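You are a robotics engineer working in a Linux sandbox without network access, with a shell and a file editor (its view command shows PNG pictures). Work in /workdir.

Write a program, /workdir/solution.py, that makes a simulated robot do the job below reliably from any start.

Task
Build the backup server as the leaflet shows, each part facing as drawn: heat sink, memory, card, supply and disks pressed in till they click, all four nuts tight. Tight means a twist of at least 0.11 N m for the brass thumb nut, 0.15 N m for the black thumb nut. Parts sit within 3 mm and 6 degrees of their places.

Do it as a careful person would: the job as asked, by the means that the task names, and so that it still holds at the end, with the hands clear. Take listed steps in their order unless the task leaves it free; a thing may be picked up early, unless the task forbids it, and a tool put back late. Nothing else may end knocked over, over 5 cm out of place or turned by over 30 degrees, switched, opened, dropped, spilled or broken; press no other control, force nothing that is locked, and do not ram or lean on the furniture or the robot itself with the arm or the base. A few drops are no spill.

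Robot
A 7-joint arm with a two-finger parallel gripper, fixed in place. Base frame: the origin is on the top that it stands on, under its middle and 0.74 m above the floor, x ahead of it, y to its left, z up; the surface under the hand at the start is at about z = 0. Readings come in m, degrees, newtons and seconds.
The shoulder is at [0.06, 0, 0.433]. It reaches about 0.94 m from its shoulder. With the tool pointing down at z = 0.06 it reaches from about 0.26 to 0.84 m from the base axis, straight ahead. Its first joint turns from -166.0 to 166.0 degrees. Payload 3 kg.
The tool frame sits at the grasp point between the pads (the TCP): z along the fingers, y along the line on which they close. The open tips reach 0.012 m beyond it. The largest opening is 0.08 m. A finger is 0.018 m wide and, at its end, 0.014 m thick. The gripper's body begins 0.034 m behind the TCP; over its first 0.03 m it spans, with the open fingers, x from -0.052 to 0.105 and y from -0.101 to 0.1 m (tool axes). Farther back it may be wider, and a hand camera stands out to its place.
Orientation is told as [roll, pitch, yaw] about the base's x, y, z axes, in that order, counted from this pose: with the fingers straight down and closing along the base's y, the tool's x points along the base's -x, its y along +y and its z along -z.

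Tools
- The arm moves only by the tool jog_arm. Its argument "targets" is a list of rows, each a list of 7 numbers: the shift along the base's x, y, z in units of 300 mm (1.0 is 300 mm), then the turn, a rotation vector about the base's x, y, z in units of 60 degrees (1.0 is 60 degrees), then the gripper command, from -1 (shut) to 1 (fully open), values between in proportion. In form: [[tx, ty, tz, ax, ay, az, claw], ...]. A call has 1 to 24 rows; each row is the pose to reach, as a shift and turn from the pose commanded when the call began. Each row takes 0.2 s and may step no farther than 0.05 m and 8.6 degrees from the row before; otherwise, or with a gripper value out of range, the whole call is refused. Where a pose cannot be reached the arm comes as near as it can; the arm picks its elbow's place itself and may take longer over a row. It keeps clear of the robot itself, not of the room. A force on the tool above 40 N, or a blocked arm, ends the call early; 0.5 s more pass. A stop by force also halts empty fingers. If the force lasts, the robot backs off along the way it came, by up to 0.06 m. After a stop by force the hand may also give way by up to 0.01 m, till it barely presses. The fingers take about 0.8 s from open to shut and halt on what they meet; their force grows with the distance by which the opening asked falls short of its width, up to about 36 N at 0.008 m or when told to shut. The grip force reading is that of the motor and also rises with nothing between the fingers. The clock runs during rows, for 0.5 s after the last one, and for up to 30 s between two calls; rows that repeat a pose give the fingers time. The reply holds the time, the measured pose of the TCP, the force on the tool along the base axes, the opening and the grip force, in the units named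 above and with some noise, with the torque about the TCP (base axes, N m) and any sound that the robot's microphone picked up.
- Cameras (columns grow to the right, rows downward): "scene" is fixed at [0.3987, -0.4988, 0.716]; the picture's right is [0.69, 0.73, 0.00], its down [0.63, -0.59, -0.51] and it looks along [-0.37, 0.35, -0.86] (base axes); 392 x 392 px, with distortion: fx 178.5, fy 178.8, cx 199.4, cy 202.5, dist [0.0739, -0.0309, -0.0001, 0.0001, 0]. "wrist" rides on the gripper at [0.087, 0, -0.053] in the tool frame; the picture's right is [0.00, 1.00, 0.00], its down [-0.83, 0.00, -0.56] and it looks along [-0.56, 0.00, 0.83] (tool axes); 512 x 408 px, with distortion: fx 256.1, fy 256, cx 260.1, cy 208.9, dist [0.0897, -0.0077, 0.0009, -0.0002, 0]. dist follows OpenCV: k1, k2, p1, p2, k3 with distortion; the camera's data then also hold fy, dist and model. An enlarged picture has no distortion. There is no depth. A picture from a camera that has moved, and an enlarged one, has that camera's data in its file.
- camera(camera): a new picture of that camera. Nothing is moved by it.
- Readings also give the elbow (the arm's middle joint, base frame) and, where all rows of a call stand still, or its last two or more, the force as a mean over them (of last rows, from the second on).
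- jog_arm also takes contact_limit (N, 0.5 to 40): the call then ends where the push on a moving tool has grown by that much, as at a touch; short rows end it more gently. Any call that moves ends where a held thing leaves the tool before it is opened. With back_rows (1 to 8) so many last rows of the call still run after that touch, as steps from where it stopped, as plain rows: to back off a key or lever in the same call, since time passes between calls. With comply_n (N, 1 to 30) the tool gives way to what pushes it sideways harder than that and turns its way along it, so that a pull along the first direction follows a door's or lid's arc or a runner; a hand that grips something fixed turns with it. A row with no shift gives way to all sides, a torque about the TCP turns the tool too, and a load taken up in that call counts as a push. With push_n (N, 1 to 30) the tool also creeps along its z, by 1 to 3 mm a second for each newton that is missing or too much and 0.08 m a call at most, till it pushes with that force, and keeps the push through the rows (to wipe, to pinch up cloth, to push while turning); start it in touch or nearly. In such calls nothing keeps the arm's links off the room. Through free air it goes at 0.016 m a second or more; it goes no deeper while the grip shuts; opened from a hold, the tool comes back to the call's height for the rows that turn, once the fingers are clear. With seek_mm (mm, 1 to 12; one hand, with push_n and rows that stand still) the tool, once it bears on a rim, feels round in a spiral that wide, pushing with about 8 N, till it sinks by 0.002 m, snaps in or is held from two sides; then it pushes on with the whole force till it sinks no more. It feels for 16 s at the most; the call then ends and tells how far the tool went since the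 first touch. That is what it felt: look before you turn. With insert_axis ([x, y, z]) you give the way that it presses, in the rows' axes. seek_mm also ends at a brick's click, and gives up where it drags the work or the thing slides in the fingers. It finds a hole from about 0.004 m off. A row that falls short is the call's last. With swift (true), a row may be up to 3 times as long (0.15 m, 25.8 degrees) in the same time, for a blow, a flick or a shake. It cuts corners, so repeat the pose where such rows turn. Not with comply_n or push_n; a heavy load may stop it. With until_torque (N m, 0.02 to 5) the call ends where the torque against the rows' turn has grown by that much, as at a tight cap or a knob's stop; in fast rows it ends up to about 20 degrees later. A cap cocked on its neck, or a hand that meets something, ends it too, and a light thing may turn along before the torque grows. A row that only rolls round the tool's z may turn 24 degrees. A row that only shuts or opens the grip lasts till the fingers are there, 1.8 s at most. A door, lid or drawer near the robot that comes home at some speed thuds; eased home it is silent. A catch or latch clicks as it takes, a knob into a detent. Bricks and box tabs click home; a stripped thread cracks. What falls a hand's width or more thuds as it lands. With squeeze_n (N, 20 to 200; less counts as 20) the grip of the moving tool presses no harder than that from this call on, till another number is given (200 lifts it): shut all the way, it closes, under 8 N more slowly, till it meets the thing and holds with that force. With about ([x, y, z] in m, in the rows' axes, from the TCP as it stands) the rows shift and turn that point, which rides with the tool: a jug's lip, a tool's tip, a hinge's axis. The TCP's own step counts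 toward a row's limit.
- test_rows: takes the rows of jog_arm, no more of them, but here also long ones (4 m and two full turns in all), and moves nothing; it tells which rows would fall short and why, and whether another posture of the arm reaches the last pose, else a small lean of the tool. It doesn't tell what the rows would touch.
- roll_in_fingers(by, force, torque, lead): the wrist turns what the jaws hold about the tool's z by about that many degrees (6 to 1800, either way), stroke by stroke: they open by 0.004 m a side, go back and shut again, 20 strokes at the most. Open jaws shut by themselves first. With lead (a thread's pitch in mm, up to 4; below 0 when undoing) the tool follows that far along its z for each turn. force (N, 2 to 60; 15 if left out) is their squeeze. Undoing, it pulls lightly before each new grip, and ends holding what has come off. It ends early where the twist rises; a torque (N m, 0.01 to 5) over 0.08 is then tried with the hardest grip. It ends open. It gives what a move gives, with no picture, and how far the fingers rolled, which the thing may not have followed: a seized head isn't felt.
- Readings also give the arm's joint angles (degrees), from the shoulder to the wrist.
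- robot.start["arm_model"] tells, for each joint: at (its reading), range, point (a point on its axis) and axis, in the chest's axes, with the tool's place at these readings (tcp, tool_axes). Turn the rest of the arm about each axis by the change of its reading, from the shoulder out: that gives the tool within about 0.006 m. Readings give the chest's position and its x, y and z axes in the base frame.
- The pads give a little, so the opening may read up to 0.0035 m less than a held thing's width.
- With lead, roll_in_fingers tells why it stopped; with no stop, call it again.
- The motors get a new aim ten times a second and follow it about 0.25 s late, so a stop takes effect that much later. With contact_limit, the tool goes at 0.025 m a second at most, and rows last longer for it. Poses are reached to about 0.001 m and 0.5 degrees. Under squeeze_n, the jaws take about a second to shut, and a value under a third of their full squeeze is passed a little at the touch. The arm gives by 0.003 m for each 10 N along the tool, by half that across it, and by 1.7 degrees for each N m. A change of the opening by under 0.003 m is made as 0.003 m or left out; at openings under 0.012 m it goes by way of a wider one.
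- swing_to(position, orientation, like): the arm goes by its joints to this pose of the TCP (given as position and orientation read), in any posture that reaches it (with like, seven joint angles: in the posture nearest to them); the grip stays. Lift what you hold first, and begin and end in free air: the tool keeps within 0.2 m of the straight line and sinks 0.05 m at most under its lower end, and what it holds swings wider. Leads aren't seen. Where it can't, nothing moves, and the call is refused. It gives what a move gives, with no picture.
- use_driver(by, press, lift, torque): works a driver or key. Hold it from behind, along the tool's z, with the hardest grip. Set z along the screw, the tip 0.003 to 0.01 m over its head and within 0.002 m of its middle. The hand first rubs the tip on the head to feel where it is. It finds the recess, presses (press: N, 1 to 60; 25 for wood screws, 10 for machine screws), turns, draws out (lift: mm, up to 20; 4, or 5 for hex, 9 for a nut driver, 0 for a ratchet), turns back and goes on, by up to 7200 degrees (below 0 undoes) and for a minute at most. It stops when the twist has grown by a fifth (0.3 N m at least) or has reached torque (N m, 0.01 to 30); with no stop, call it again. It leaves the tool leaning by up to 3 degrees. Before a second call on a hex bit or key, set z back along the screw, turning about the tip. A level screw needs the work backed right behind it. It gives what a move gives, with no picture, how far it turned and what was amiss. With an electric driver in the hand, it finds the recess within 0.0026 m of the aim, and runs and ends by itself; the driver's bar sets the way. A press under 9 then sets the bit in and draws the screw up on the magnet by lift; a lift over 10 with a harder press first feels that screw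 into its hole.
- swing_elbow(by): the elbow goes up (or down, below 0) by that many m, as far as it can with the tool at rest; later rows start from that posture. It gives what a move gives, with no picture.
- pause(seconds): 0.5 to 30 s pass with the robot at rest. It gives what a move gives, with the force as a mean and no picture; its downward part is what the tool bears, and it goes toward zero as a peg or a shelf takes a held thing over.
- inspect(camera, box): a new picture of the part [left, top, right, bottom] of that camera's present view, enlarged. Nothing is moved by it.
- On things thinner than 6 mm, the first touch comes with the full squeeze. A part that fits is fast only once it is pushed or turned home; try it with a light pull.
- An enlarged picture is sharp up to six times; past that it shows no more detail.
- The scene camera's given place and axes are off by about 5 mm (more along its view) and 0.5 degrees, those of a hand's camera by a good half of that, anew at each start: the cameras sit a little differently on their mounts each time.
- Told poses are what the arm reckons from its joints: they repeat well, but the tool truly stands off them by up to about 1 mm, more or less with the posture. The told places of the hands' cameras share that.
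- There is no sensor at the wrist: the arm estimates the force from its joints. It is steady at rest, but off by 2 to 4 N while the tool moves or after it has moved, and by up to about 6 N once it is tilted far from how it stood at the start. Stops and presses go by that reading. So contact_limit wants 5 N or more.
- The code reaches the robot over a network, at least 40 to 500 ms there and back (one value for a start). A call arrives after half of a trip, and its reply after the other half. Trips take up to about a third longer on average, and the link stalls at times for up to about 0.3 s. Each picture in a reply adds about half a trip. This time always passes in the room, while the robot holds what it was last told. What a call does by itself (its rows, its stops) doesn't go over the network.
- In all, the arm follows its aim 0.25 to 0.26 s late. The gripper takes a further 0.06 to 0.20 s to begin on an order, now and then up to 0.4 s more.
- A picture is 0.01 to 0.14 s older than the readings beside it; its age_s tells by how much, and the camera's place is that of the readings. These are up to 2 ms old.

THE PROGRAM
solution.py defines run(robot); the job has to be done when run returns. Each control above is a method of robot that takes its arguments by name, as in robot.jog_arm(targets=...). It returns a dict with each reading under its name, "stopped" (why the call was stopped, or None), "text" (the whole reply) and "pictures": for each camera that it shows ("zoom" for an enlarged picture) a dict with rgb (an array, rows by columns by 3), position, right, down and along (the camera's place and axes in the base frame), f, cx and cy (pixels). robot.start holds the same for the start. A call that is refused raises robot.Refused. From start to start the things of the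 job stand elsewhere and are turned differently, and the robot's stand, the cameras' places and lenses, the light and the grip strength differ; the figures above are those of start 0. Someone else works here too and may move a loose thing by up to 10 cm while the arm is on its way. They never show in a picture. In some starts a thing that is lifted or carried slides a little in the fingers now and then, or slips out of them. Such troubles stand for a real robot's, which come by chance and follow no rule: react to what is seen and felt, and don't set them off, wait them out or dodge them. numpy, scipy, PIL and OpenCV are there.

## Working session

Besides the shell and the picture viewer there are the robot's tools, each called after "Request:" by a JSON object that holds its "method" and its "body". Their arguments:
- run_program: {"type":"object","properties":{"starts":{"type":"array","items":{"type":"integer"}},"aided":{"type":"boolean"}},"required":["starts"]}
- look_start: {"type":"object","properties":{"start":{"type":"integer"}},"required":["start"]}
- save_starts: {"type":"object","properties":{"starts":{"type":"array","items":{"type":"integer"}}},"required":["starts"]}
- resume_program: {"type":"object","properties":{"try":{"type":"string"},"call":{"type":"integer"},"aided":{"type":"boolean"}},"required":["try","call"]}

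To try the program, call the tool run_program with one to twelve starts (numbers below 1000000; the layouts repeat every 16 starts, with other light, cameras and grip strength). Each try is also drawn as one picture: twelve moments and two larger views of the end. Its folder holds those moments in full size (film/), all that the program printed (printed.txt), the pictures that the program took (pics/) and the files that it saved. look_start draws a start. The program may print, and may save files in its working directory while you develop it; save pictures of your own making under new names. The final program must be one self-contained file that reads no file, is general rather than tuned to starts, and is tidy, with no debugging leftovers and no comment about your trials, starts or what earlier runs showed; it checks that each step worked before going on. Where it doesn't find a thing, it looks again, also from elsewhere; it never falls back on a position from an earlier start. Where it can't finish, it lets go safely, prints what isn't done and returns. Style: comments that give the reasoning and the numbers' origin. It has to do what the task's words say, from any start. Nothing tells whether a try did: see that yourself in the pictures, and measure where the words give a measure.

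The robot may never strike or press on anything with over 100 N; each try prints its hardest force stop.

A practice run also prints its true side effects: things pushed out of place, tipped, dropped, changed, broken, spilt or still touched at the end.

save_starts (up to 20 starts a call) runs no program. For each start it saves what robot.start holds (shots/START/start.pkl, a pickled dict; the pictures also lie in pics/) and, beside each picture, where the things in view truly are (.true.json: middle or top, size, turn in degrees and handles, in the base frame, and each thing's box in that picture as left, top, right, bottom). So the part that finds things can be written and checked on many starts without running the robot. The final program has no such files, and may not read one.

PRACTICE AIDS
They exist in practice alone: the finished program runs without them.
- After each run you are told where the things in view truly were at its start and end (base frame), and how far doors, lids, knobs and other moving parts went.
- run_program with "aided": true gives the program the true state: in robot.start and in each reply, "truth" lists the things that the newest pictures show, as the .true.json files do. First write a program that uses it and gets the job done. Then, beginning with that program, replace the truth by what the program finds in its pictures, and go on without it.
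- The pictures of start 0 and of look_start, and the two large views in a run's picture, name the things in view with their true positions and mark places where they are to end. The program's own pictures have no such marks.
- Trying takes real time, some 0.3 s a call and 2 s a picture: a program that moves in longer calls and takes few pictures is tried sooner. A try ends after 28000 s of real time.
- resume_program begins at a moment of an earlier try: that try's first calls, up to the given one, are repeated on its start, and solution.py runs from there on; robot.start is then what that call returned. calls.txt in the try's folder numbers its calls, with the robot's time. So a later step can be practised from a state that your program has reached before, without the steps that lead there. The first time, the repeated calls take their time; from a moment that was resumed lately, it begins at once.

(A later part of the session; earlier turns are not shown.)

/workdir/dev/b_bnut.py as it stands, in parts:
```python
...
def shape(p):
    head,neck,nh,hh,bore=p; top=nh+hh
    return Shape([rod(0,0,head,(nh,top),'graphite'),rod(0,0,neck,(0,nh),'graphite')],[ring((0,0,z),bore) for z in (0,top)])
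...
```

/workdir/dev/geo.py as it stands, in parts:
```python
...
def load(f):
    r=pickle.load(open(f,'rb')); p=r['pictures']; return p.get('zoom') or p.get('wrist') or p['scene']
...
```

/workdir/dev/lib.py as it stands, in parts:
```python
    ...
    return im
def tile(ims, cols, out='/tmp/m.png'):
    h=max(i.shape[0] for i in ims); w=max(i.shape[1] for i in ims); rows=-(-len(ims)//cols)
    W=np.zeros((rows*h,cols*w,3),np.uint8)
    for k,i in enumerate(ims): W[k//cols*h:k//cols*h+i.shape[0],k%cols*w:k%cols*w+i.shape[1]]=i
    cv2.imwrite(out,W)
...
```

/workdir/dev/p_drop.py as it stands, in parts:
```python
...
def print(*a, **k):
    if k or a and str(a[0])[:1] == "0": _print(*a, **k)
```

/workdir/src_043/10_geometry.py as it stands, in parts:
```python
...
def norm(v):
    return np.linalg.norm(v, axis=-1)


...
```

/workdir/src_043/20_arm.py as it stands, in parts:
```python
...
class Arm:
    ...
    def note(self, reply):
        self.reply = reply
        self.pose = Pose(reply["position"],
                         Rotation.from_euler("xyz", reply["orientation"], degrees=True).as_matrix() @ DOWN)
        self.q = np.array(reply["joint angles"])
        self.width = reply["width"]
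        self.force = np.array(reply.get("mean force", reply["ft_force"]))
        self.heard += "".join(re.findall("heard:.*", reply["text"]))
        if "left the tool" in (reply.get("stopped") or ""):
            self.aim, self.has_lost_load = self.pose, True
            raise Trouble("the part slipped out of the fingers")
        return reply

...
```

Request:
{"method": "run_program", "body": {"starts": [80,81,82,83,84,85,86,87,88,89,90,91]}}

```text
start 80: the program ran to its end; ended at 2271 s after 1264 calls; force stops 0; side effects: none; picture: runs/043_start80/film.png
truly, at the start (base frame, m): server chassis middle [0.313, -0.047, 0.065], turned -90.0 degrees; mainboard middle [0.366, 0.332, 0.02], turned -91.0 degrees; cooling fan middle [0.275, -0.255, 0.033], turned -90.0 degrees; cooling fan middle [0.275, -0.31, 0.033], turned -90.0 degrees; clamp bar middle [0.325, -0.468, 0.013], turned -90.0 degrees; memory module middle [0.409, 0.191, 0.023], turned -91.0 degrees; memory module middle [0.359, 0.192, 0.023], turned -91.0 degrees; network card middle [0.294, 0.194, 0.031], turned -91.0 degrees; power supply middle [0.187, -0.298, 0.028], turned -90.0 degrees; hard disk middle [0.391, -0.275, 0.068], turned -90.0 degrees; hard disk middle [0.345, -0.275, 0.068], turned -90.0 degrees; hard disk middle [0.437, -0.275, 0.068], turned -90.0 degrees; hard disk middle [0.437, -0.38, 0.068], turned -90.0 degrees; hard disk middle [0.391, -0.38, 0.068], turned -90.0 degrees; hard disk middle [0.345, -0.38, 0.068], turned -90.0 degrees; black thumb nut middle [0.243, -0.359, 0.017], turned -136.0 degrees
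truly, at the end (base frame, m): server chassis middle [0.311, -0.047, 0.065], turned -90.0 degrees; mainboard middle [0.277, 0.036, 0.026], turned -90.0 degrees; cooling fan middle [0.363, -0.059, 0.033], turned -89.0 degrees; cooling fan middle [0.263, -0.058, 0.033], turned -90.0 degrees; clamp bar middle [0.312, -0.123, 0.114], turned -90.0 degrees; brass thumb nut middle [0.321, -0.018, 0.029], turned -117.0 degrees; brass thumb nut middle [0.228, 0.089, 0.029], turned -120.0 degrees; heat sink middle [0.247, 0.005, 0.04], turned -90.0 degrees; memory module middle [0.305, 0.052, 0.033], turned -90.0 degrees; memory module middle [0.328, 0.052, 0.033], turned -91.0 degrees; network card middle [0.273, 0.088, 0.041], turned -90.0 degrees; power supply middle [0.386, 0.038, 0.028], turned -90.0 degrees; hard disk middle [0.325, -0.147, 0.068], turned -90.0 degrees; hard disk middle [0.273, -0.146, 0.068], turned -90.0 degrees; hard disk middle [0.377, -0.147, 0.068], turned -90.0 degrees; hard disk middle [0.247, -0.146, 0.068], turned -90.0 degrees
The server is built.

start 81: the program ran to its end; ended at 4041 s after 2467 calls; force stops 1, the hardest at 40 N; side effects: none; picture: runs/043_start81/film.png
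truly, at the start (base frame, m): server chassis middle [0.32, -0.035, 0.065], turned -87.0 degrees; mainboard middle [0.365, 0.335, 0.02], turned -90.0 degrees; processor middle [0.21, 0.365, 0.019], turned -90.0 degrees; cooling fan middle [0.275, -0.255, 0.033], turned -90.0 degrees; cooling fan middle [0.275, -0.31, 0.033], turned -90.0 degrees; clamp bar middle [0.325, -0.468, 0.013], turned -90.0 degrees; brass thumb nut middle [0.205, 0.23, 0.019], turned -90.0 degrees; brass thumb nut middle [0.111, 0.333, 0.009], turned -69.0 degrees; heat sink middle [0.21, 0.295, 0.024], turned -90.0 degrees; memory module middle [0.41, 0.195, 0.023], turned -90.0 degrees; memory module middle [0.36, 0.195, 0.023], turned -90.0 degrees; network card middle [0.295, 0.195, 0.031], turned -90.0 degrees; power supply middle [0.187, -0.298, 0.028], turned -90.0 degrees; hard disk middle [0.391, -0.275, 0.068], turned -90.0 degrees; hard disk middle [0.345, -0.275, 0.068], turned -90.0 degrees; hard disk middle [0.437, -0.275, 0.068], turned -90.0 degrees
truly, at the end (base frame, m): server chassis middle [0.32, -0.034, 0.065], turned -87.0 degrees; mainboard middle [0.283, 0.046, 0.027], turned -87.0 degrees; cooling fan middle [0.372, -0.044, 0.033], turned -88.0 degrees; cooling fan middle [0.272, -0.048, 0.033], turned -87.0 degrees; clamp bar middle [0.324, -0.111, 0.114], turned -87.0 degrees; brass thumb nut middle [0.23, 0.097, 0.029], turned -34.0 degrees; brass thumb nut middle [0.329, -0.005, 0.029], turned -140.0 degrees; heat sink middle [0.254, 0.013, 0.04], turned -87.0 degrees; memory module middle [0.333, 0.064, 0.033], turned -87.0 degrees; memory module middle [0.31, 0.063, 0.033], turned 93.0 degrees; network card middle [0.276, 0.098, 0.041], turned -88.0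 degrees; power supply middle [0.391, 0.054, 0.028], turned -87.0 degrees; hard disk middle [0.391, -0.131, 0.068], turned -87.0 degrees; hard disk middle [0.287, -0.136, 0.068], turned -88.0 degrees; hard disk middle [0.261, -0.137, 0.068], turned -88.0 degrees; hard disk middle [0.313, -0.134, 0.068], turned -87.0 degrees
brass thumb nut: the part slipped out of the fingers
brass thumb nut: the brass thumb nut is no longer where it was
brass thumb nut: the part slipped out of the fingers
memory module: the memory module had to be taken out of a tight spot
memory module: the memory module had to be moved to get a grip on it
orange disk: the part slipped out of the fingers
The server is built.

start 82: the program ran to its end; ended at 2958 s after 1748 calls; force stops 0; side effects: none; picture: runs/043_start82/film.png
truly, at the start (base frame, m): server chassis middle [0.319, 0.002, 0.065], turned -93.0 degrees; mainboard middle [0.365, 0.385, 0.02], turned -90.0 degrees; processor middle [0.21, 0.415, 0.019], turned -90.0 degrees; cooling fan middle [0.275, -0.205, 0.033], turned -90.0 degrees; cooling fan middle [0.275, -0.26, 0.033], turned -90.0 degrees; clamp bar middle [0.396, -0.408, 0.013], turned -101.0 degrees; brass thumb nut middle [0.104, 0.244, 0.009], turned -39.0 degrees; brass thumb nut middle [0.205, 0.23, 0.019], turned -90.0 degrees; heat sink middle [0.21, 0.345, 0.024], turned -90.0 degrees; memory module middle [0.41, 0.245, 0.023], turned -90.0 degrees; memory module middle [0.36, 0.245, 0.023], turned -90.0 degrees; network card middle [0.295, 0.245, 0.031], turned -90.0 degrees; power supply middle [0.187, -0.248, 0.028], turned -90.0 degrees; hard disk middle [0.391, -0.225, 0.068], turned -90.0 degrees; hard disk middle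 [0.345, -0.225, 0.068], turned -90.0 degrees; hard disk middle [0.437, -0.225, 0.068], turned -90.0 degrees
truly, at the end (base frame, m): server chassis middle [0.32, 0.001, 0.065], turned -93.0 degrees; mainboard middle [0.292, 0.085, 0.027], turned -93.0 degrees; cooling fan middle [0.371, -0.014, 0.033], turned -93.0 degrees; cooling fan middle [0.271, -0.008, 0.033], turned -93.0 degrees; clamp bar middle [0.317, -0.076, 0.114], turned -93.0 degrees; brass thumb nut middle [0.332, 0.029, 0.029], turned 66.0 degrees; brass thumb nut middle [0.245, 0.14, 0.029], turned -117.0 degrees; heat sink middle [0.26, 0.055, 0.04], turned -93.0 degrees; memory module middle [0.344, 0.098, 0.033], turned -94.0 degrees; memory module middle [0.321, 0.099, 0.033], turned -93.0 degrees; network card middle [0.291, 0.137, 0.041], turned -93.0 degrees; power supply middle [0.399, 0.081, 0.028], turned -93.0 degrees; hard disk middle [0.329, -0.1, 0.068], turned -93.0 degrees; hard disk middle [0.277, -0.097, 0.068], turned -93.0 degrees; hard disk middle [0.381, -0.103, 0.068], turned -93.0 degrees; hard disk middle [0.303, -0.098, 0.068], turned -93.0 degrees
orange disk: the part slipped out of the fingers
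blue disk: the blue disk slipped out
blue disk: the arm stopped on its way: out of reach
blue disk: the blue disk has slid in the fingers
The server is built.

start 83: the program ran to its end; ended at 3645 s after 1985 calls; force stops 0; side effects: none; picture: runs/043_start83/film.png
truly, at the start (base frame, m): server chassis middle [0.298, -0.046, 0.065], turned -90.0 degrees; mainboard middle [0.353, 0.343, 0.02], turned -89.0 degrees; processor middle [0.197, 0.369, 0.019], turned -89.0 degrees; cooling fan middle [0.275, -0.255, 0.033], turned -90.0 degrees; cooling fan middle [0.275, -0.31, 0.033], turned -90.0 degrees; clamp bar middle [0.325, -0.468, 0.013], turned -90.0 degrees; brass thumb nut middle [0.195, 0.234, 0.019], turned -89.0 degrees; brass thumb nut middle [0.197, 0.184, 0.019], turned -89.0 degrees; heat sink middle [0.199, 0.299, 0.024], turned -89.0 degrees; memory module middle [0.401, 0.204, 0.023], turned -89.0 degrees; memory module middle [0.351, 0.203, 0.023], turned -89.0 degrees; network card middle [0.286, 0.201, 0.031], turned -89.0 degrees; power supply middle [0.187, -0.298, 0.028], turned -90.0 degrees; hard disk middle [0.391, -0.275, 0.068], turned -90.0 degrees; hard disk middle [0.345, -0.275, 0.068], turned -90.0 degrees; hard disk middle [0.437, -0.275, 0.068], turned -90.0 degrees
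truly, at the end (base frame, m): server chassis middle [0.299, -0.045, 0.065], turned -91.0 degrees; mainboard middle [0.266, 0.037, 0.026], turned -91.0 degrees; cooling fan middle [0.35, -0.057, 0.033], turned -91.0 degrees; cooling fan middle [0.25, -0.056, 0.033], turned 89.0 degrees; clamp bar middle [0.299, -0.121, 0.114], turned -91.0 degrees; brass thumb nut middle [0.218, 0.092, 0.029], turned -180.0 degrees; brass thumb nut middle [0.31, -0.016, 0.029], turned -69.0 degrees; heat sink middle [0.236, 0.006, 0.04], turned -91.0 degrees; memory module middle [0.317, 0.053, 0.033], turned -90.0 degrees; memory module middle [0.294, 0.053, 0.033], turned -91.0 degrees; network card middle [0.263, 0.089, 0.041], turned -90.0 degrees; power supply middle [0.375, 0.039, 0.028], turned -91.0 degrees; hard disk middle [0.311, -0.145, 0.068], turned -91.0 degrees; hard disk middle [0.259, -0.144, 0.068], turned -91.0 degrees; hard disk middle [0.363, -0.146, 0.068], turned -91.0 degrees; hard disk middle [0.285, -0.144, 0.068], turned -91.0 degrees
memory module: the memory module is not seen in the fingers
memory module: the memory module had to be taken out of a tight spot
memory module: the memory module had to be moved to get a grip on it
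fan: found no clear way to [ 0.253 -0.059  0.091]
The server is built.

start 84: the program ran to its end; ended at 2797 s after 1393 calls; force stops 0; side effects: none; picture: runs/043_start84/film.png
truly, at the start (base frame, m): server chassis middle [0.276, 0.01, 0.065], turned -90.0 degrees; mainboard middle [0.315, 0.385, 0.02], turned -90.0 degrees; processor middle [0.16, 0.415, 0.019], turned -90.0 degrees; cooling fan middle [0.225, -0.205, 0.033], turned -90.0 degrees; cooling fan middle [0.245, -0.345, 0.033], turned -64.0 degrees; clamp bar middle [0.275, -0.418, 0.013], turned -90.0 degrees; brass thumb nut middle [0.155, 0.28, 0.019], turned -90.0 degrees; brass thumb nut middle [0.155, 0.23, 0.019], turned -90.0 degrees; heat sink middle [0.052, 0.283, 0.016], turned 89.0 degrees; memory module middle [0.36, 0.245, 0.023], turned -90.0 degrees; memory module middle [0.31, 0.245, 0.023], turned -90.0 degrees; network card middle [0.245, 0.245, 0.031], turned -90.0 degrees; hard disk middle [0.341, -0.225, 0.068], turned -90.0 degrees; hard disk middle [0.295, -0.225, 0.068], turned -90.0 degrees; hard disk middle [0.387, -0.225, 0.068], turned -90.0 degrees; hard disk middle [0.387, -0.33, 0.068], turned -90.0 degrees
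truly, at the end (base frame, m): server chassis middle [0.276, 0.013, 0.065], turned -90.0 degrees; mainboard middle [0.244, 0.095, 0.026], turned -90.0 degrees; cooling fan middle [0.328, 0.001, 0.033], turned -90.0 degrees; cooling fan middle [0.227, 0.001, 0.033], turned 90.0 degrees; clamp bar middle [0.277, -0.064, 0.114], turned -90.0 degrees; brass thumb nut middle [0.286, 0.042, 0.029], turned -132.0 degrees; brass thumb nut middle [0.193, 0.148, 0.029], turned -136.0 degrees; heat sink middle [0.213, 0.063, 0.04], turned 90.0 degrees; memory module middle [0.272, 0.11, 0.033], turned -90.0 degrees; memory module middle [0.295, 0.11, 0.033], turned -90.0 degrees; network card middle [0.24, 0.147, 0.041], turned -90.0 degrees; power supply middle [0.351, 0.097, 0.028], turned -90.0 degrees; hard disk middle [0.341, -0.088, 0.068], turned -90.0 degrees; hard disk middle [0.237, -0.087, 0.068], turned -90.0 degrees; hard disk middle [0.289, -0.087, 0.068], turned -91.0 degrees; hard disk middle [0.263, -0.087, 0.068], turned -90.0 degrees
blue disk: the part slipped out of the fingers
The server is built.

start 85: the program ran to its end; ended at 2481 s after 1370 calls; force stops 1, the hardest at 45 N; side effects: none; picture: runs/043_start85/film.png
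truly, at the start (base frame, m): server chassis middle [0.32, -0.042, 0.065], turned -94.0 degrees; mainboard middle [0.365, 0.335, 0.02], turned -90.0 degrees; processor middle [0.21, 0.365, 0.019], turned -90.0 degrees; cooling fan middle [0.275, -0.255, 0.033], turned -90.0 degrees; cooling fan middle [0.275, -0.31, 0.033], turned -90.0 degrees; clamp bar middle [0.388, -0.468, 0.013], turned -93.0 degrees; heat sink middle [0.21, 0.295, 0.024], turned -90.0 degrees; memory module middle [0.41, 0.195, 0.023], turned -90.0 degrees; memory module middle [0.36, 0.195, 0.023], turned -90.0 degrees; network card middle [0.295, 0.195, 0.031], turned -90.0 degrees; power supply middle [0.187, -0.298, 0.028], turned -90.0 degrees; hard disk middle [0.391, -0.275, 0.068], turned -90.0 degrees; hard disk middle [0.345, -0.275, 0.068], turned -90.0 degrees; hard disk middle [0.437, -0.275, 0.068], turned -90.0 degrees; hard disk middle [0.437, -0.38, 0.068], turned -90.0 degrees; hard disk middle [0.391, -0.38, 0.068], turned -90.0 degrees
truly, at the end (base frame, m): server chassis middle [0.32, -0.041, 0.065], turned -94.0 degrees; mainboard middle [0.293, 0.044, 0.027], turned -94.0 degrees; cooling fan middle [0.371, -0.056, 0.033], turned -94.0 degrees; cooling fan middle [0.271, -0.049, 0.033], turned -94.0 degrees; clamp bar middle [0.317, -0.117, 0.114], turned -94.0 degrees; brass thumb nut middle [0.247, 0.1, 0.029], turned 16.0 degrees; brass thumb nut middle [0.333, -0.013, 0.029], turned 19.0 degrees; heat sink middle [0.261, 0.014, 0.04], turned -94.0 degrees; memory module middle [0.345, 0.056, 0.033], turned -94.0 degrees; memory module middle [0.322, 0.058, 0.033], turned -94.0 degrees; network card middle [0.292, 0.096, 0.041], turned -94.0 degrees; power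 supply middle [0.401, 0.039, 0.028], turned -94.0 degrees; hard disk middle [0.25, -0.136, 0.068], turned -94.0 degrees; hard disk middle [0.276, -0.138, 0.068], turned -94.0 degrees; hard disk middle [0.38, -0.145, 0.068], turned -94.0 degrees; hard disk middle [0.328, -0.142, 0.068], turned -94.0 degrees
brass thumb nut: the brass thumb nut is no longer where it was
The server is built.

start 86: the program ran to its end; ended at 2646 s after 1315 calls; force stops 0; side effects: none; picture: runs/043_start86/film.png
truly, at the start (base frame, m): server chassis middle [0.314, 0.056, 0.065], turned -93.0 degrees; mainboard middle [0.366, 0.439, 0.02], turned -90.0 degrees; processor middle [0.21, 0.468, 0.019], turned -90.0 degrees; cooling fan middle [0.275, -0.155, 0.033], turned -90.0 degrees; cooling fan middle [0.275, -0.21, 0.033], turned -90.0 degrees; clamp bar middle [0.368, -0.366, 0.013], turned 79.0 degrees; brass thumb nut middle [0.112, 0.279, 0.009], turned -104.0 degrees; brass thumb nut middle [0.207, 0.283, 0.019], turned -90.0 degrees; heat sink middle [0.211, 0.398, 0.024], turned -90.0 degrees; memory module middle [0.412, 0.299, 0.023], turned -90.0 degrees; memory module middle [0.362, 0.299, 0.023], turned -90.0 degrees; network card middle [0.297, 0.298, 0.031], turned -90.0 degrees; power supply middle [0.187, -0.198, 0.028], turned -90.0 degrees; hard disk middle [0.391, -0.175, 0.068], turned -90.0 degrees; hard disk middle [0.345, -0.175, 0.068], turned -90.0 degrees; hard disk middle [0.437, -0.175, 0.068], turned -90.0 degrees
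truly, at the end (base frame, m): server chassis middle [0.315, 0.056, 0.065], turned -94.0 degrees; mainboard middle [0.287, 0.14, 0.027], turned -94.0 degrees; cooling fan middle [0.366, 0.04, 0.033], turned -94.0 degrees; cooling fan middle [0.265, 0.047, 0.033], turned -94.0 degrees; clamp bar middle [0.312, -0.02, 0.114], turned 86.0 degrees; brass thumb nut middle [0.327, 0.085, 0.029], turned -132.0 degrees; brass thumb nut middle [0.24, 0.197, 0.029], turned -68.0 degrees; heat sink middle [0.255, 0.11, 0.04], turned -93.0 degrees; memory module middle [0.316, 0.154, 0.033], turned -94.0 degrees; memory module middle [0.339, 0.153, 0.033], turned -94.0 degrees; network card middle [0.286, 0.192, 0.041], turned -94.0 degrees; power supply middle [0.395, 0.136, 0.028], turned -94.0 degrees; hard disk middle [0.297, -0.043, 0.068], turned -94.0 degrees; hard disk middle [0.271, -0.041, 0.068], turned -94.0 degrees; hard disk middle [0.375, -0.048, 0.068], turned -94.0 degrees; hard disk middle [0.323, -0.044, 0.068], turned -94.0 degrees
The server is built.

start 87: the program ran to its end; ended at 2852 s after 1523 calls; force stops 0; side effects: none; picture: runs/043_start87/film.png
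truly, at the start (base frame, m): server chassis middle [0.276, 0.013, 0.065], turned -91.0 degrees; mainboard middle [0.315, 0.385, 0.02], turned -90.0 degrees; processor middle [0.16, 0.415, 0.019], turned -90.0 degrees; cooling fan middle [0.225, -0.205, 0.033], turned -90.0 degrees; cooling fan middle [0.263, -0.351, 0.033], turned 13.0 degrees; clamp bar middle [0.275, -0.418, 0.013], turned -90.0 degrees; brass thumb nut middle [0.089, 0.408, 0.012], turned -67.0 degrees; brass thumb nut middle [0.155, 0.23, 0.019], turned -90.0 degrees; heat sink middle [0.16, 0.345, 0.024], turned -90.0 degrees; memory module middle [0.36, 0.245, 0.023], turned -90.0 degrees; memory module middle [0.31, 0.245, 0.023], turned -90.0 degrees; network card middle [0.245, 0.245, 0.031], turned -90.0 degrees; power supply middle [0.06, -0.343, 0.026], turned -12.0 degrees; hard disk middle [0.341, -0.225, 0.068], turned -90.0 degrees; hard disk middle [0.295, -0.225, 0.068], turned -90.0 degrees; hard disk middle [0.387, -0.225, 0.068], turned -90.0 degrees
truly, at the end (base frame, m): server chassis middle [0.277, 0.015, 0.065], turned -90.0 degrees; mainboard middle [0.244, 0.097, 0.027], turned -90.0 degrees; cooling fan middle [0.328, 0.003, 0.033], turned -90.0 degrees; cooling fan middle [0.228, 0.004, 0.033], turned 90.0 degrees; clamp bar middle [0.278, -0.061, 0.114], turned -90.0 degrees; brass thumb nut middle [0.288, 0.044, 0.029], turned 3.0 degrees; brass thumb nut middle [0.194, 0.151, 0.029], turned -130.0 degrees; heat sink middle [0.214, 0.065, 0.04], turned -90.0 degrees; memory module middle [0.295, 0.113, 0.033], turned -90.0 degrees; memory module middle [0.272, 0.113, 0.033], turned -90.0 degrees; network card middle [0.24, 0.149, 0.041], turned -90.0 degrees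; power supply middle [0.352, 0.1, 0.028], turned -90.0 degrees; hard disk middle [0.343, -0.085, 0.068], turned -90.0 degrees; hard disk middle [0.239, -0.085, 0.068], turned -91.0 degrees; hard disk middle [0.213, -0.085, 0.068], turned -90.0 degrees; hard disk middle [0.265, -0.085, 0.068], turned -90.0 degrees
fan: the arm stopped on its way: stopped in row 10: the arm was blocked (arm near the robot's body); the commanded pose is now the measured one
The server is built.

start 88: the program ran to its end; ended at 2562 s after 1408 calls; force stops 0; side effects: none; picture: runs/043_start88/film.png
truly, at the start (base frame, m): server chassis middle [0.349, -0.106, 0.065], turned -135.0 degrees; mainboard middle [0.636, 0.12, 0.02], turned -135.0 degrees; processor middle [0.548, 0.251, 0.019], turned -135.0 degrees; cooling fan middle [0.156, -0.233, 0.033], turned -135.0 degrees; cooling fan middle [0.071, -0.33, 0.033], turned -170.0 degrees; clamp bar middle [0.04, -0.419, 0.013], turned -135.0 degrees; brass thumb nut middle [0.359, 0.237, 0.009], turned 113.0 degrees; brass thumb nut middle [0.336, 0.204, 0.009], turned 5.0 degrees; heat sink middle [0.499, 0.202, 0.024], turned -135.0 degrees; memory module middle [0.569, -0.011, 0.023], turned -135.0 degrees; memory module middle [0.534, 0.025, 0.023], turned -135.0 degrees; network card middle [0.488, 0.071, 0.031], turned -135.0 degrees; power supply middle [0.063, -0.202, 0.028], turned -135.0 degrees; hard disk middle [0.223, -0.33, 0.068], turned -135.0 degrees; hard disk middle [0.191, -0.297, 0.068], turned -135.0 degrees; hard disk middle [0.256, -0.362, 0.068], turned -135.0 degrees
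truly, at the end (base frame, m): server chassis middle [0.348, -0.105, 0.065], turned -135.0 degrees; mainboard middle [0.383, -0.024, 0.026], turned -135.0 degrees; cooling fan middle [0.376, -0.15, 0.033], turned -135.0 degrees; cooling fan middle [0.306, -0.08, 0.033], turned 45.0 degrees; clamp bar middle [0.295, -0.16, 0.114], turned -135.0 degrees; brass thumb nut middle [0.376, -0.092, 0.029], turned 151.0 degrees; brass thumb nut middle [0.385, 0.049, 0.029], turned 1.0 degrees; heat sink middle [0.34, -0.025, 0.04], turned -135.0 degrees; memory module middle [0.414, -0.032, 0.033], turned -135.0 degrees; memory module middle [0.431, -0.049, 0.033], turned -135.0 degrees; network card middle [0.418, 0.016, 0.041], turned -135.0 degrees; power supply middle [0.461, -0.098, 0.028], turned -135.0 degrees; hard disk middle [0.269, -0.167, 0.068], turned -135.0 degrees; hard disk middle [0.251, -0.149, 0.068], turned -135.0 degrees; hard disk middle [0.233, -0.13, 0.068], turned -135.0 degrees; hard disk middle [0.288, -0.186, 0.068], turned -135.0 degrees
The server is built.

start 89: the program ran to its end; ended at 4481 s after 2793 calls; force stops 0; side effects: bs disk5 on the floor; picture: runs/043_start89/film.png
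truly, at the start (base frame, m): server chassis middle [0.263, -0.053, 0.065], turned -89.0 degrees; mainboard middle [0.315, 0.335, 0.02], turned -90.0 degrees; cooling fan middle [0.236, -0.391, 0.033], turned -137.0 degrees; cooling fan middle [0.225, -0.31, 0.033], turned -90.0 degrees; clamp bar middle [0.275, -0.468, 0.013], turned -90.0 degrees; memory module middle [0.36, 0.195, 0.023], turned -90.0 degrees; memory module middle [0.31, 0.195, 0.023], turned -90.0 degrees; network card middle [0.245, 0.195, 0.031], turned -90.0 degrees; power supply middle [0.137, -0.298, 0.028], turned -90.0 degrees; hard disk middle [0.341, -0.275, 0.068], turned -90.0 degrees; hard disk middle [0.295, -0.275, 0.068], turned -90.0 degrees; hard disk middle [0.387, -0.275, 0.068], turned -90.0 degrees; hard disk middle [0.387, -0.38, 0.068], turned -90.0 degrees; hard disk middle [0.341, -0.38, 0.068], turned -90.0 degrees; hard disk middle [0.295, -0.38, 0.068], turned -90.0 degrees; black thumb nut middle [0.097, -0.429, 0.017], turned -109.0 degrees
truly, at the end (base frame, m): server chassis middle [0.264, -0.051, 0.065], turned -88.0 degrees; mainboard middle [0.227, 0.03, 0.027], turned -88.0 degrees; cooling fan middle [0.216, -0.065, 0.033], turned -88.0 degrees; clamp bar middle [0.277, -0.465, 0.013], turned -89.0 degrees; heat sink middle [0.198, -0.003, 0.04], turned -88.0 degrees; memory module middle [0.255, 0.047, 0.033], turned -88.0 degrees; network card middle [0.222, 0.082, 0.041], turned -88.0 degrees; hard disk middle [0.255, -0.151, 0.068], turned -88.0 degrees; hard disk middle [0.229, -0.152, 0.068], turned -88.0 degrees; hard disk middle [0.281, -0.151, 0.068], turned -88.0 degrees; hard disk middle [0.203, -0.153, 0.068], turned -89.0 degrees;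 hard disk middle [0.307, -0.15, 0.068], turned -89.0 degrees; black thumb nut middle [0.099, -0.428, 0.017], turned -109.0 degrees; black thumb nut middle [0.034, -0.404, 0.009], turned 152.0 degrees; electronics board middle [0.245, 0.28, 0.008], turned -90.0 degrees
mainboard: the fingers did not close on the mainboard
mainboard: the mainboard has slid in the fingers
heat sink: the heat sink has slid in the fingers
heat sink: found no clear way to [ 0.199 -0.001  0.071]
heat sink: the part slipped out of the fingers
heat sink: the heat sink is not seen the same way twice
heat sink: the heat sink is no longer where it was
heat sink: the heat sink has turned in the fingers
blue disk: the part slipped out of the fingers
blue disk: the part slipped out of the fingers
Stopped: the blue disk is not to be found
Not done: blue disk, clamp bar, black thumb nut, black thumb nut

start 90: the program ran to its end; ended at 2624 s after 1487 calls; force stops 2, the hardest at 50 N; side effects: none; picture: runs/043_start90/film.png
truly, at the start (base frame, m): server chassis middle [0.32, 0.015, 0.065], turned -85.0 degrees; mainboard middle [0.365, 0.385, 0.02], turned -90.0 degrees; processor middle [0.21, 0.415, 0.019], turned -90.0 degrees; cooling fan middle [0.3, -0.352, 0.033], turned 105.0 degrees; cooling fan middle [0.275, -0.299, 0.033], turned -70.0 degrees; clamp bar middle [0.325, -0.418, 0.013], turned -90.0 degrees; brass thumb nut middle [0.205, 0.23, 0.019], turned -90.0 degrees; heat sink middle [0.21, 0.345, 0.024], turned -90.0 degrees; memory module middle [0.41, 0.245, 0.023], turned -90.0 degrees; memory module middle [0.36, 0.245, 0.023], turned -90.0 degrees; network card middle [0.295, 0.245, 0.031], turned -90.0 degrees; power supply middle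 [0.187, -0.248, 0.028], turned -90.0 degrees; hard disk middle [0.391, -0.225, 0.068], turned -90.0 degrees; hard disk middle [0.345, -0.225, 0.068], turned -90.0 degrees; hard disk middle [0.437, -0.225, 0.068], turned -90.0 degrees; hard disk middle [0.437, -0.33, 0.068], turned -90.0 degrees
truly, at the end (base frame, m): server chassis middle [0.321, 0.012, 0.065], turned -86.0 degrees; mainboard middle [0.282, 0.092, 0.027], turned -85.0 degrees; cooling fan middle [0.373, 0.005, 0.033], turned 94.0 degrees; cooling fan middle [0.274, -0.003, 0.033], turned -86.0 degrees; clamp bar middle [0.329, -0.064, 0.114], turned -86.0 degrees; brass thumb nut middle [0.329, 0.042, 0.029], turned 57.0 degrees; brass thumb nut middle [0.228, 0.141, 0.029], turned -148.0 degrees; heat sink middle [0.255, 0.057, 0.04], turned -85.0 degrees; memory module middle [0.309, 0.11, 0.033], turned -85.0 degrees; memory module middle [0.332, 0.112, 0.033], turned -86.0 degrees; network card middle [0.274, 0.143, 0.041], turned -85.0 degrees; power supply middle [0.389, 0.103, 0.028], turned -86.0 degrees; hard disk middle [0.395, -0.082, 0.068], turned -86.0 degrees; hard disk middle [0.291, -0.09, 0.068], turned -85.0 degrees; hard disk middle [0.317, -0.088, 0.068], turned -86.0 degrees; hard disk middle [0.265, -0.092, 0.068], turned -86.0 degrees
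mainboard: the part slipped out of the fingers
card: the part slipped out of the fingers
The server is built.

start 91: the program ran to its end; ended at 6020 s after 3074 calls; force stops 1, the hardest at 41 N; side effects: none; picture: runs/043_start91/film.png
truly, at the start (base frame, m): server chassis middle [0.337, -0.055, 0.065], turned -91.0 degrees; mainboard middle [0.363, 0.345, 0.02], turned -89.0 degrees; processor middle [0.208, 0.374, 0.019], turned -89.0 degrees; cooling fan middle [0.302, -0.287, 0.033], turned 60.0 degrees; cooling fan middle [0.286, -0.384, 0.033], turned -108.0 degrees; clamp bar middle [0.355, -0.471, 0.013], turned -96.0 degrees; brass thumb nut middle [0.204, 0.239, 0.019], turned -89.0 degrees; brass thumb nut middle [0.205, 0.189, 0.019], turned -89.0 degrees; heat sink middle [0.209, 0.304, 0.024], turned -89.0 degrees; memory module middle [0.41, 0.206, 0.023], turned -89.0 degrees; memory module middle [0.36, 0.205, 0.023], turned -89.0 degrees; network card middle [0.295, 0.205, 0.031], turned -89.0 degrees; power supply middle [0.187, -0.298, 0.028], turned -90.0 degrees; hard disk middle [0.391, -0.275, 0.068], turned -90.0 degrees; hard disk middle [0.345, -0.275, 0.068], turned -90.0 degrees; hard disk middle [0.437, -0.275, 0.068], turned -90.0 degrees
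truly, at the end (base frame, m): server chassis middle [0.337, -0.055, 0.065], turned -92.0 degrees; mainboard middle [0.306, 0.028, 0.027], turned -92.0 degrees; cooling fan middle [0.388, -0.069, 0.033], turned 88.0 degrees; cooling fan middle [0.289, -0.066, 0.033], turned 88.0 degrees; clamp bar middle [0.337, -0.131, 0.114], turned -92.0 degrees; brass thumb nut middle [0.258, 0.082, 0.029], turned -131.0 degrees; brass thumb nut middle [0.349, -0.027, 0.029], turned -82.0 degrees; heat sink middle [0.275, -0.003, 0.04], turned -91.0 degrees; memory module middle [0.358, 0.042, 0.033], turned 88.0 degrees; memory module middle [0.335, 0.043, 0.033], turned 88.0 degrees; network card middle [0.304, 0.08, 0.041], turned -91.0 degrees; power supply middle [0.414, 0.027, 0.028], turned -92.0 degrees; hard disk middle [0.401, -0.157, 0.068], turned -92.0 degrees; hard disk middle [0.297, -0.154, 0.068], turned -91.0 degrees; hard disk middle [0.349, -0.156, 0.068], turned -92.0 degrees; hard disk middle [0.323, -0.155, 0.068], turned -92.0 degrees
brass thumb nut: the fingers met something beside the brass thumb nut
processor: the part slipped out of the fingers
memory module: the memory module had to be taken out of a tight spot
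memory module: the memory module had to be moved to get a grip on it
memory module: the arm stopped on its way: stopped in row 6: the arm was blocked; the commanded pose is now the measured one
memory module: the memory module is not seen in the fingers
memory module: the memory module is not seen in the fingers
memory module: the memory module is not seen in the fingers
blue disk: the part slipped out of the fingers
blue disk: the part slipped out of the fingers
clamp bar: the clamp bar had to be taken out of a tight spot
black thumb nut: the fingers did not close on the black thumb nut
black thumb nut: the fingers did not close on the black thumb nut
black thumb nut: the black thumb nut had to be taken out of a tight spot
The server is built.
```

```bash
cd /workdir && cp solution.py solution_043.txt && ls runs/043_start89 runs/043_start89/film && ls runs/043_start89/pics | wc -l && ls runs/043_start89/pics | tail -4 && head -3 runs/043_start89/calls.txt | cut -c1-300 && grep -n "left the tool" runs/043_start89/calls.txt | cut -c1-250; python3 -c "
import cv2
print(cv2.imread('runs/043_start89/film.png').shape)"
```

```text
runs/043_start89:
calls.txt
film
film.png
pics
printed.txt
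solution.py

runs/043_start89/film:
00_0s.png
01_68s.png
02_161s.png
03_475s.png
04_820s.png
05_1128s.png
06_1577s.png
07_2156s.png
08_2796s.png
09_3438s.png
10_4019s.png
11_4481s.png
820
902_zoom.json
902_zoom.png
903_zoom.json
903_zoom.png
1 2.8 s jog_arm
2 3.1 s test_rows
3 4.8 s jog_arm
(1000, 1280, 3)
```

View /workdir/runs/043_start89/film.png

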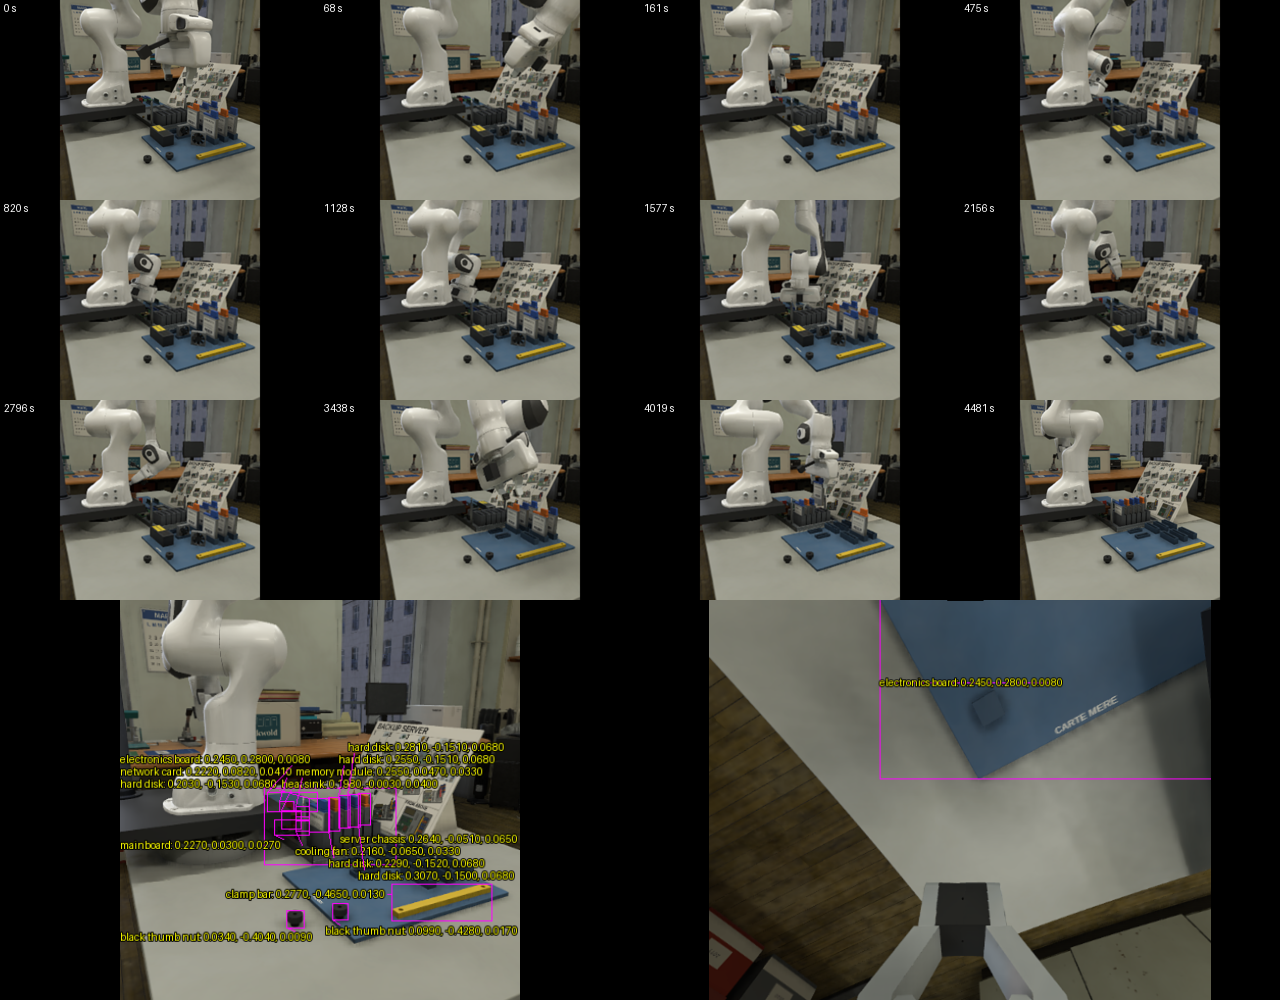

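```bash
cd /workdir && cat runs/043_start89/pics/903_zoom.json | tr -d ' \n' | cut -c1-500; echo; cat > dev/pics.py <<'EOF'
# usage: pics.py run first last [cols scale] : the program's own pictures between two calls
import sys,glob,json,cv2,numpy as np
run,a,b=sys.argv[1],int(sys.argv[2]),int(sys.argv[3]); cols=int(sys.argv[4]) if len(sys.argv)>4 else 6; sc=float(sys.argv[5]) if len(sys.argv)>5 else 0.5
ns=sorted(int(f.split('/')[-1].split('_')[0]) for f in glob.glob(f'/workdir/runs/{run}/pics/*_zoom.png')); ims=[]
for n in ns:
    if a<=n<=b:
        j=json.load(open(f'/workdir/runs/{run}/pics/{n:03d}_zoom.json'))
        if len(sys.argv)>6 and 470<j['f']<560: continue
        im=cv2.imread(f'/workdir/runs/{run}/pics/{n:03d}_zoom.png'); im=cv2.resize((255*(im/255.)**0.75).astype(np.uint8),None,fx=sc,fy=sc,interpolation=cv2.INTER_AREA)
        cv2.putText(im,'%d %s'%(n,np.round(np.array(j['position'])*1000).astype(int)),(2,12),0,0.4,(0,255,255)); ims.append(im)
h=max(i.shape[0] for i in ims); w=max(i.shape[1] for i in ims); W=np.zeros((-(-len(ims)//cols)*h,cols*w,3),np.uint8)
for k,i in enumerate(ims): W[k//cols*h:k//cols*h+i.shape[0],k%cols*w:k%cols*w+i.shape[1]]=i
cv2.imwrite('/tmp/m.png',W); print(len(ims),W.shape)
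EOF
awk '$2>3500 {printf "%s", ($4=="inspect"? " ["$1":"int($2)"] ":substr($4,1,1))}' runs/043_start89/calls.txt | fold -w 220
```

```text
{"position":[0.3038,0.0013,0.0656],"right":[0.0259,-0.9997,-0.0005],"down":[-0.4251,-0.0115,0.9051],"along":[-0.9048,-0.0233,-0.4252],"f":291.6,"cx":258.3,"cy":193.3,"age_s":0.072}

tjsssssstj [2093:3514] jjjjtjttttttsssssssssstjj [2119:3550]  [2120:3550] jjjjjjj [2128:3566] tjtjttttttjjssssssst [2149:3593] jtjt [2154:3602]  [2155:3602]  [2156:3602]  [2157:3603] tjt [2161:3608]  [2162:3609]  [2163:3
609]  [2164:3610] tjt [2168:3620]  [2169:3621]  [2170:3621]  [2171:3622] tjt [2175:3627]  [2176:3628]  [2177:3628]  [2178:3629] tjt [2182:3640]  [2183:3641]  [2184:3641]  [2185:3642] tjsssssssssst [2199:3665]  [2200:3665
]  [2201:3666]  [2202:3666] jttttttsssssstj [2218:3689] jjjjjjjjjtjttttttssssssssssstjj [2250:3731]  [2251:3732] jjjjjjjjjj [2262:3752] tjtjttttttssssssst [2281:3770] jtjt [2286:3778]  [2287:3779]  [2288:3779]  [2289:377
9] tjt [2293:3785]  [2294:3786]  [2295:3786]  [2296:3787] tjt [2300:3796]  [2301:3796]  [2302:3797]  [2303:3797] tjt [2307:3803]  [2308:3803]  [2309:3804]  [2310:3804] tjt [2314:3816]  [2315:3816]  [2316:3816]  [2317:381
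7] tjsssssssssssssssst [2337:3850]  [2338:3850]  [2339:3851]  [2340:3851] jttttttsssssstj [2356:3875] jjjjjjjjjtjtjt [2371:3899] jtjt [2376:3905] tjt [2380:3911] tjt [2384:3929]  [2385:3929]  [2386:3930]  [2387:3930] tjt
 [2391:3936]  [2392:3936]  [2393:3937]  [2394:3937] tjt [2398:3952]  [2399:3952]  [2400:3953]  [2401:3953] tjt [2405:3959]  [2406:3959]  [2407:3959]  [2408:3960] tjjt [2413:3974]  [2414:3975]  [2415:3975]  [2416:3976] tj
t [2420:3981]  [2421:3982]  [2422:3982]  [2423:3983] jtjtj [2429:3998] jjjjjtjtjtjj [2442:4022]  [2443:4023] jjjjjjjjjj [2454:4042] tjjtjjtj [2463:4058] jjjjjjtjttttttssssssssssstjj [2492:4100]  [2493:4101] jjjjjjjj [250
2:4117] tjtjtjjt [2511:4129] jtjt [2516:4135] tjt [2520:4141] tjt [2524:4151]  [2525:4151]  [2526:4152]  [2527:4152] tjt [2531:4158]  [2532:4158]  [2533:4159]  [2534:4159] tjt [2538:4171]  [2539:4172]  [2540:4172]  [2541
:4172] tjt [2545:4178]  [2546:4179]  [2547:4179]  [2548:4179] tjt [2552:4192]  [2553:4192]  [2554:4193]  [2555:4193] tjt [2559:4199]  [2560:4199]  [2561:4200]  [2562:4200] tjt [2566:4214]  [2567:4214]  [2568:4215]  [2569
:4215] tjt [2573:4221]  [2574:4221]  [2575:4222]  [2576:4222] tjt [2580:4233]  [2581:4233]  [2582:4234]  [2583:4234] tjt [2587:4240]  [2588:4240]  [2589:4241]  [2590:4241] ttttttssssst [2603:4258]  [2604:4258]  [2605:425
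9]  [2606:4259] tjt [2610:4265]  [2611:4266]  [2612:4266]  [2613:4266] ttttttsssssssst [2629:4289]  [2630:4289]  [2631:4290]  [2632:4290] tjsssssssssssst [2648:4318]  [2649:4318]  [2650:4319]  [2651:4319] ttttttsssssst [
2665:4335]  [2666:4335]  [2667:4335]  [2668:4336] tjt [2672:4341]  [2673:4342]  [2674:4342]  [2675:4343] ttttttssssssssst [2692:4364]  [2693:4364]  [2694:4365]  [2695:4365] tjjt [2700:4373]  [2701:4374]  [2702:4374]  [27
03:4374] ttttttsssst [2715:4392]  [2716:4392]  [2717:4393]  [2718:4393] tjt [2722:4399]  [2723:4399]  [2724:4400]  [2725:4400] ttttttssssst [2738:4416]  [2739:4416]  [2740:4417]  [2741:4417] tjssssssst [2752:4434]  [2753
:4435]  [2754:4435]  [2755:4435] ttttttsssssst [2769:4454]  [2770:4455]  [2771:4455]  [2772:4456] tjt [2776:4461]  [2777:4462]  [2778:4462]  [2779:4463] tjt [2783:4472]  [2784:4473]  [2785:4473]  [2786:4474] tjt [2790:44
79]  [2791:4480]  [2792:4480]  [2793:4481] 
```

```bash
cd /workdir && python3 dev/pics.py 043_start89 2119 2525 6 0.42 x; python3 - <<'EOF'
import json
for n in (2149,2154,2161,2168,2199,2218,2281,2286,2293,2300,2337,2356,2371,2376,2380,2384,2429,2511,2516,2520,2524):
    try: j=json.load(open(f'/workdir/runs/043_start89/pics/{n}_zoom.json')); print(n,j['position'],j['along'],j['f'])
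    except Exception as e: print(n,'-')
EOF
```

```text
13 (516, 1290, 3)
2149 [0.116, -0.1698, 0.2457] [0.5576, 0.0102, -0.83] 381.4
2154 -
2161 -
2168 -
2199 -
2218 -
2281 -
2286 -
2293 -
2300 -
2337 -
2356 -
2371 [-0.2302, -0.3871, 0.2991] [0.3532, -0.2316, -0.9065] 539.8
2376 -
2380 [0.087, -0.4875, 0.3229] [0.0337, -0.2029, -0.9786] 538.6
2384 -
2429 -
2511 -
2516 -
2520 -
2524 -
```

View /tmp/m.png

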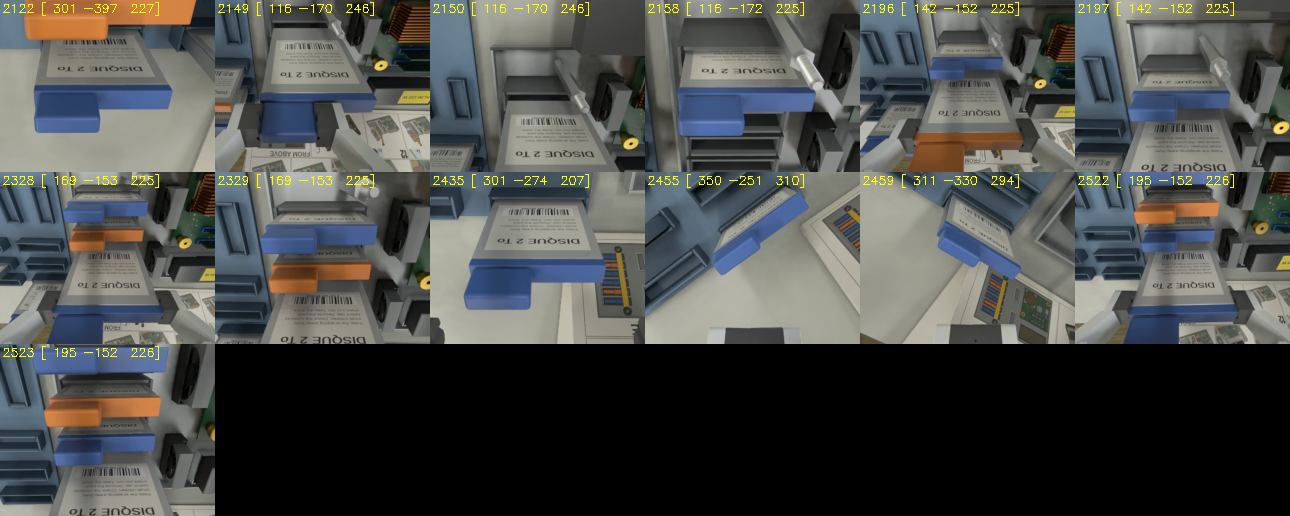

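```bash
cd /workdir && python3 dev/pics.py 043_start89 2200 2395 8 0.31; python3 - <<'EOF'
import json,glob,numpy as np
ns=sorted(int(f.split('/')[-1].split('_')[0]) for f in glob.glob('/workdir/runs/043_start89/pics/*_zoom.png'))
last=None;grp=[]
for n in ns:
    if 2200<n<2435:
        j=json.load(open(f'/workdir/runs/043_start89/pics/{n}_zoom.json')); p=np.array(j['position'])
        if last is None or np.linalg.norm(p-last)>0.002: grp.append([n,p,[]])
        last=p; grp[-1][2].append(j['along'])
for n,p,a in grp:
    a=np.mean(a,0); print(n,p,(p-a*p[2]/a[2]).round(3))
EOF
```

```text
50 (889, 1272, 3)
2205 [ 0.1441 -0.1551  0.2053] [ 0.282 -0.149  0.   ]
2226 [ 0.2333 -0.1381  0.2777] [ 0.254 -0.151  0.   ]
2231 [-0.0977 -0.3972  0.3227] [-0.114 -0.464  0.   ]
2238 [-0.2299 -0.3871  0.2994] [-0.116 -0.464  0.   ]
2246 [ 0.0872 -0.4866  0.3238] [ 0.099 -0.554  0.   ]
2253 [-0.0382 -0.5311  0.2996] [ 0.1   -0.555  0.   ]
2260 [ 0.0083 -0.1885  0.3235] [ 0.01  -0.258  0.   ]
2277 [-0.1225 -0.2155  0.2999] [ 0.011 -0.258  0.   ]
2296 [ 0.2551 -0.2736  0.2064] [ 0.395 -0.274  0.   ]
2328 [ 0.1688 -0.1526  0.2253] [ 0.321 -0.149 -0.   ]
2340 [ 0.1699 -0.1544  0.2021] [ 0.307 -0.15   0.   ]
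2359 [ 0.2598 -0.1389  0.2773] [ 0.283 -0.15   0.   ]
2364 [-0.0977 -0.3975  0.3233] [-0.114 -0.463  0.   ]
2371 [-0.2302 -0.3871  0.2991] [-0.114 -0.463  0.   ]
2378 [ 0.087  -0.4875  0.3229] [ 0.098 -0.554  0.   ]
2385 [-0.0383 -0.5311  0.2993] [ 0.098 -0.556  0.   ]
2393 [ 0.0073 -0.1885  0.3229] [ 0.01  -0.257  0.   ]
2416 [-0.1225 -0.2153  0.2985] [ 0.011 -0.257  0.   ]
```

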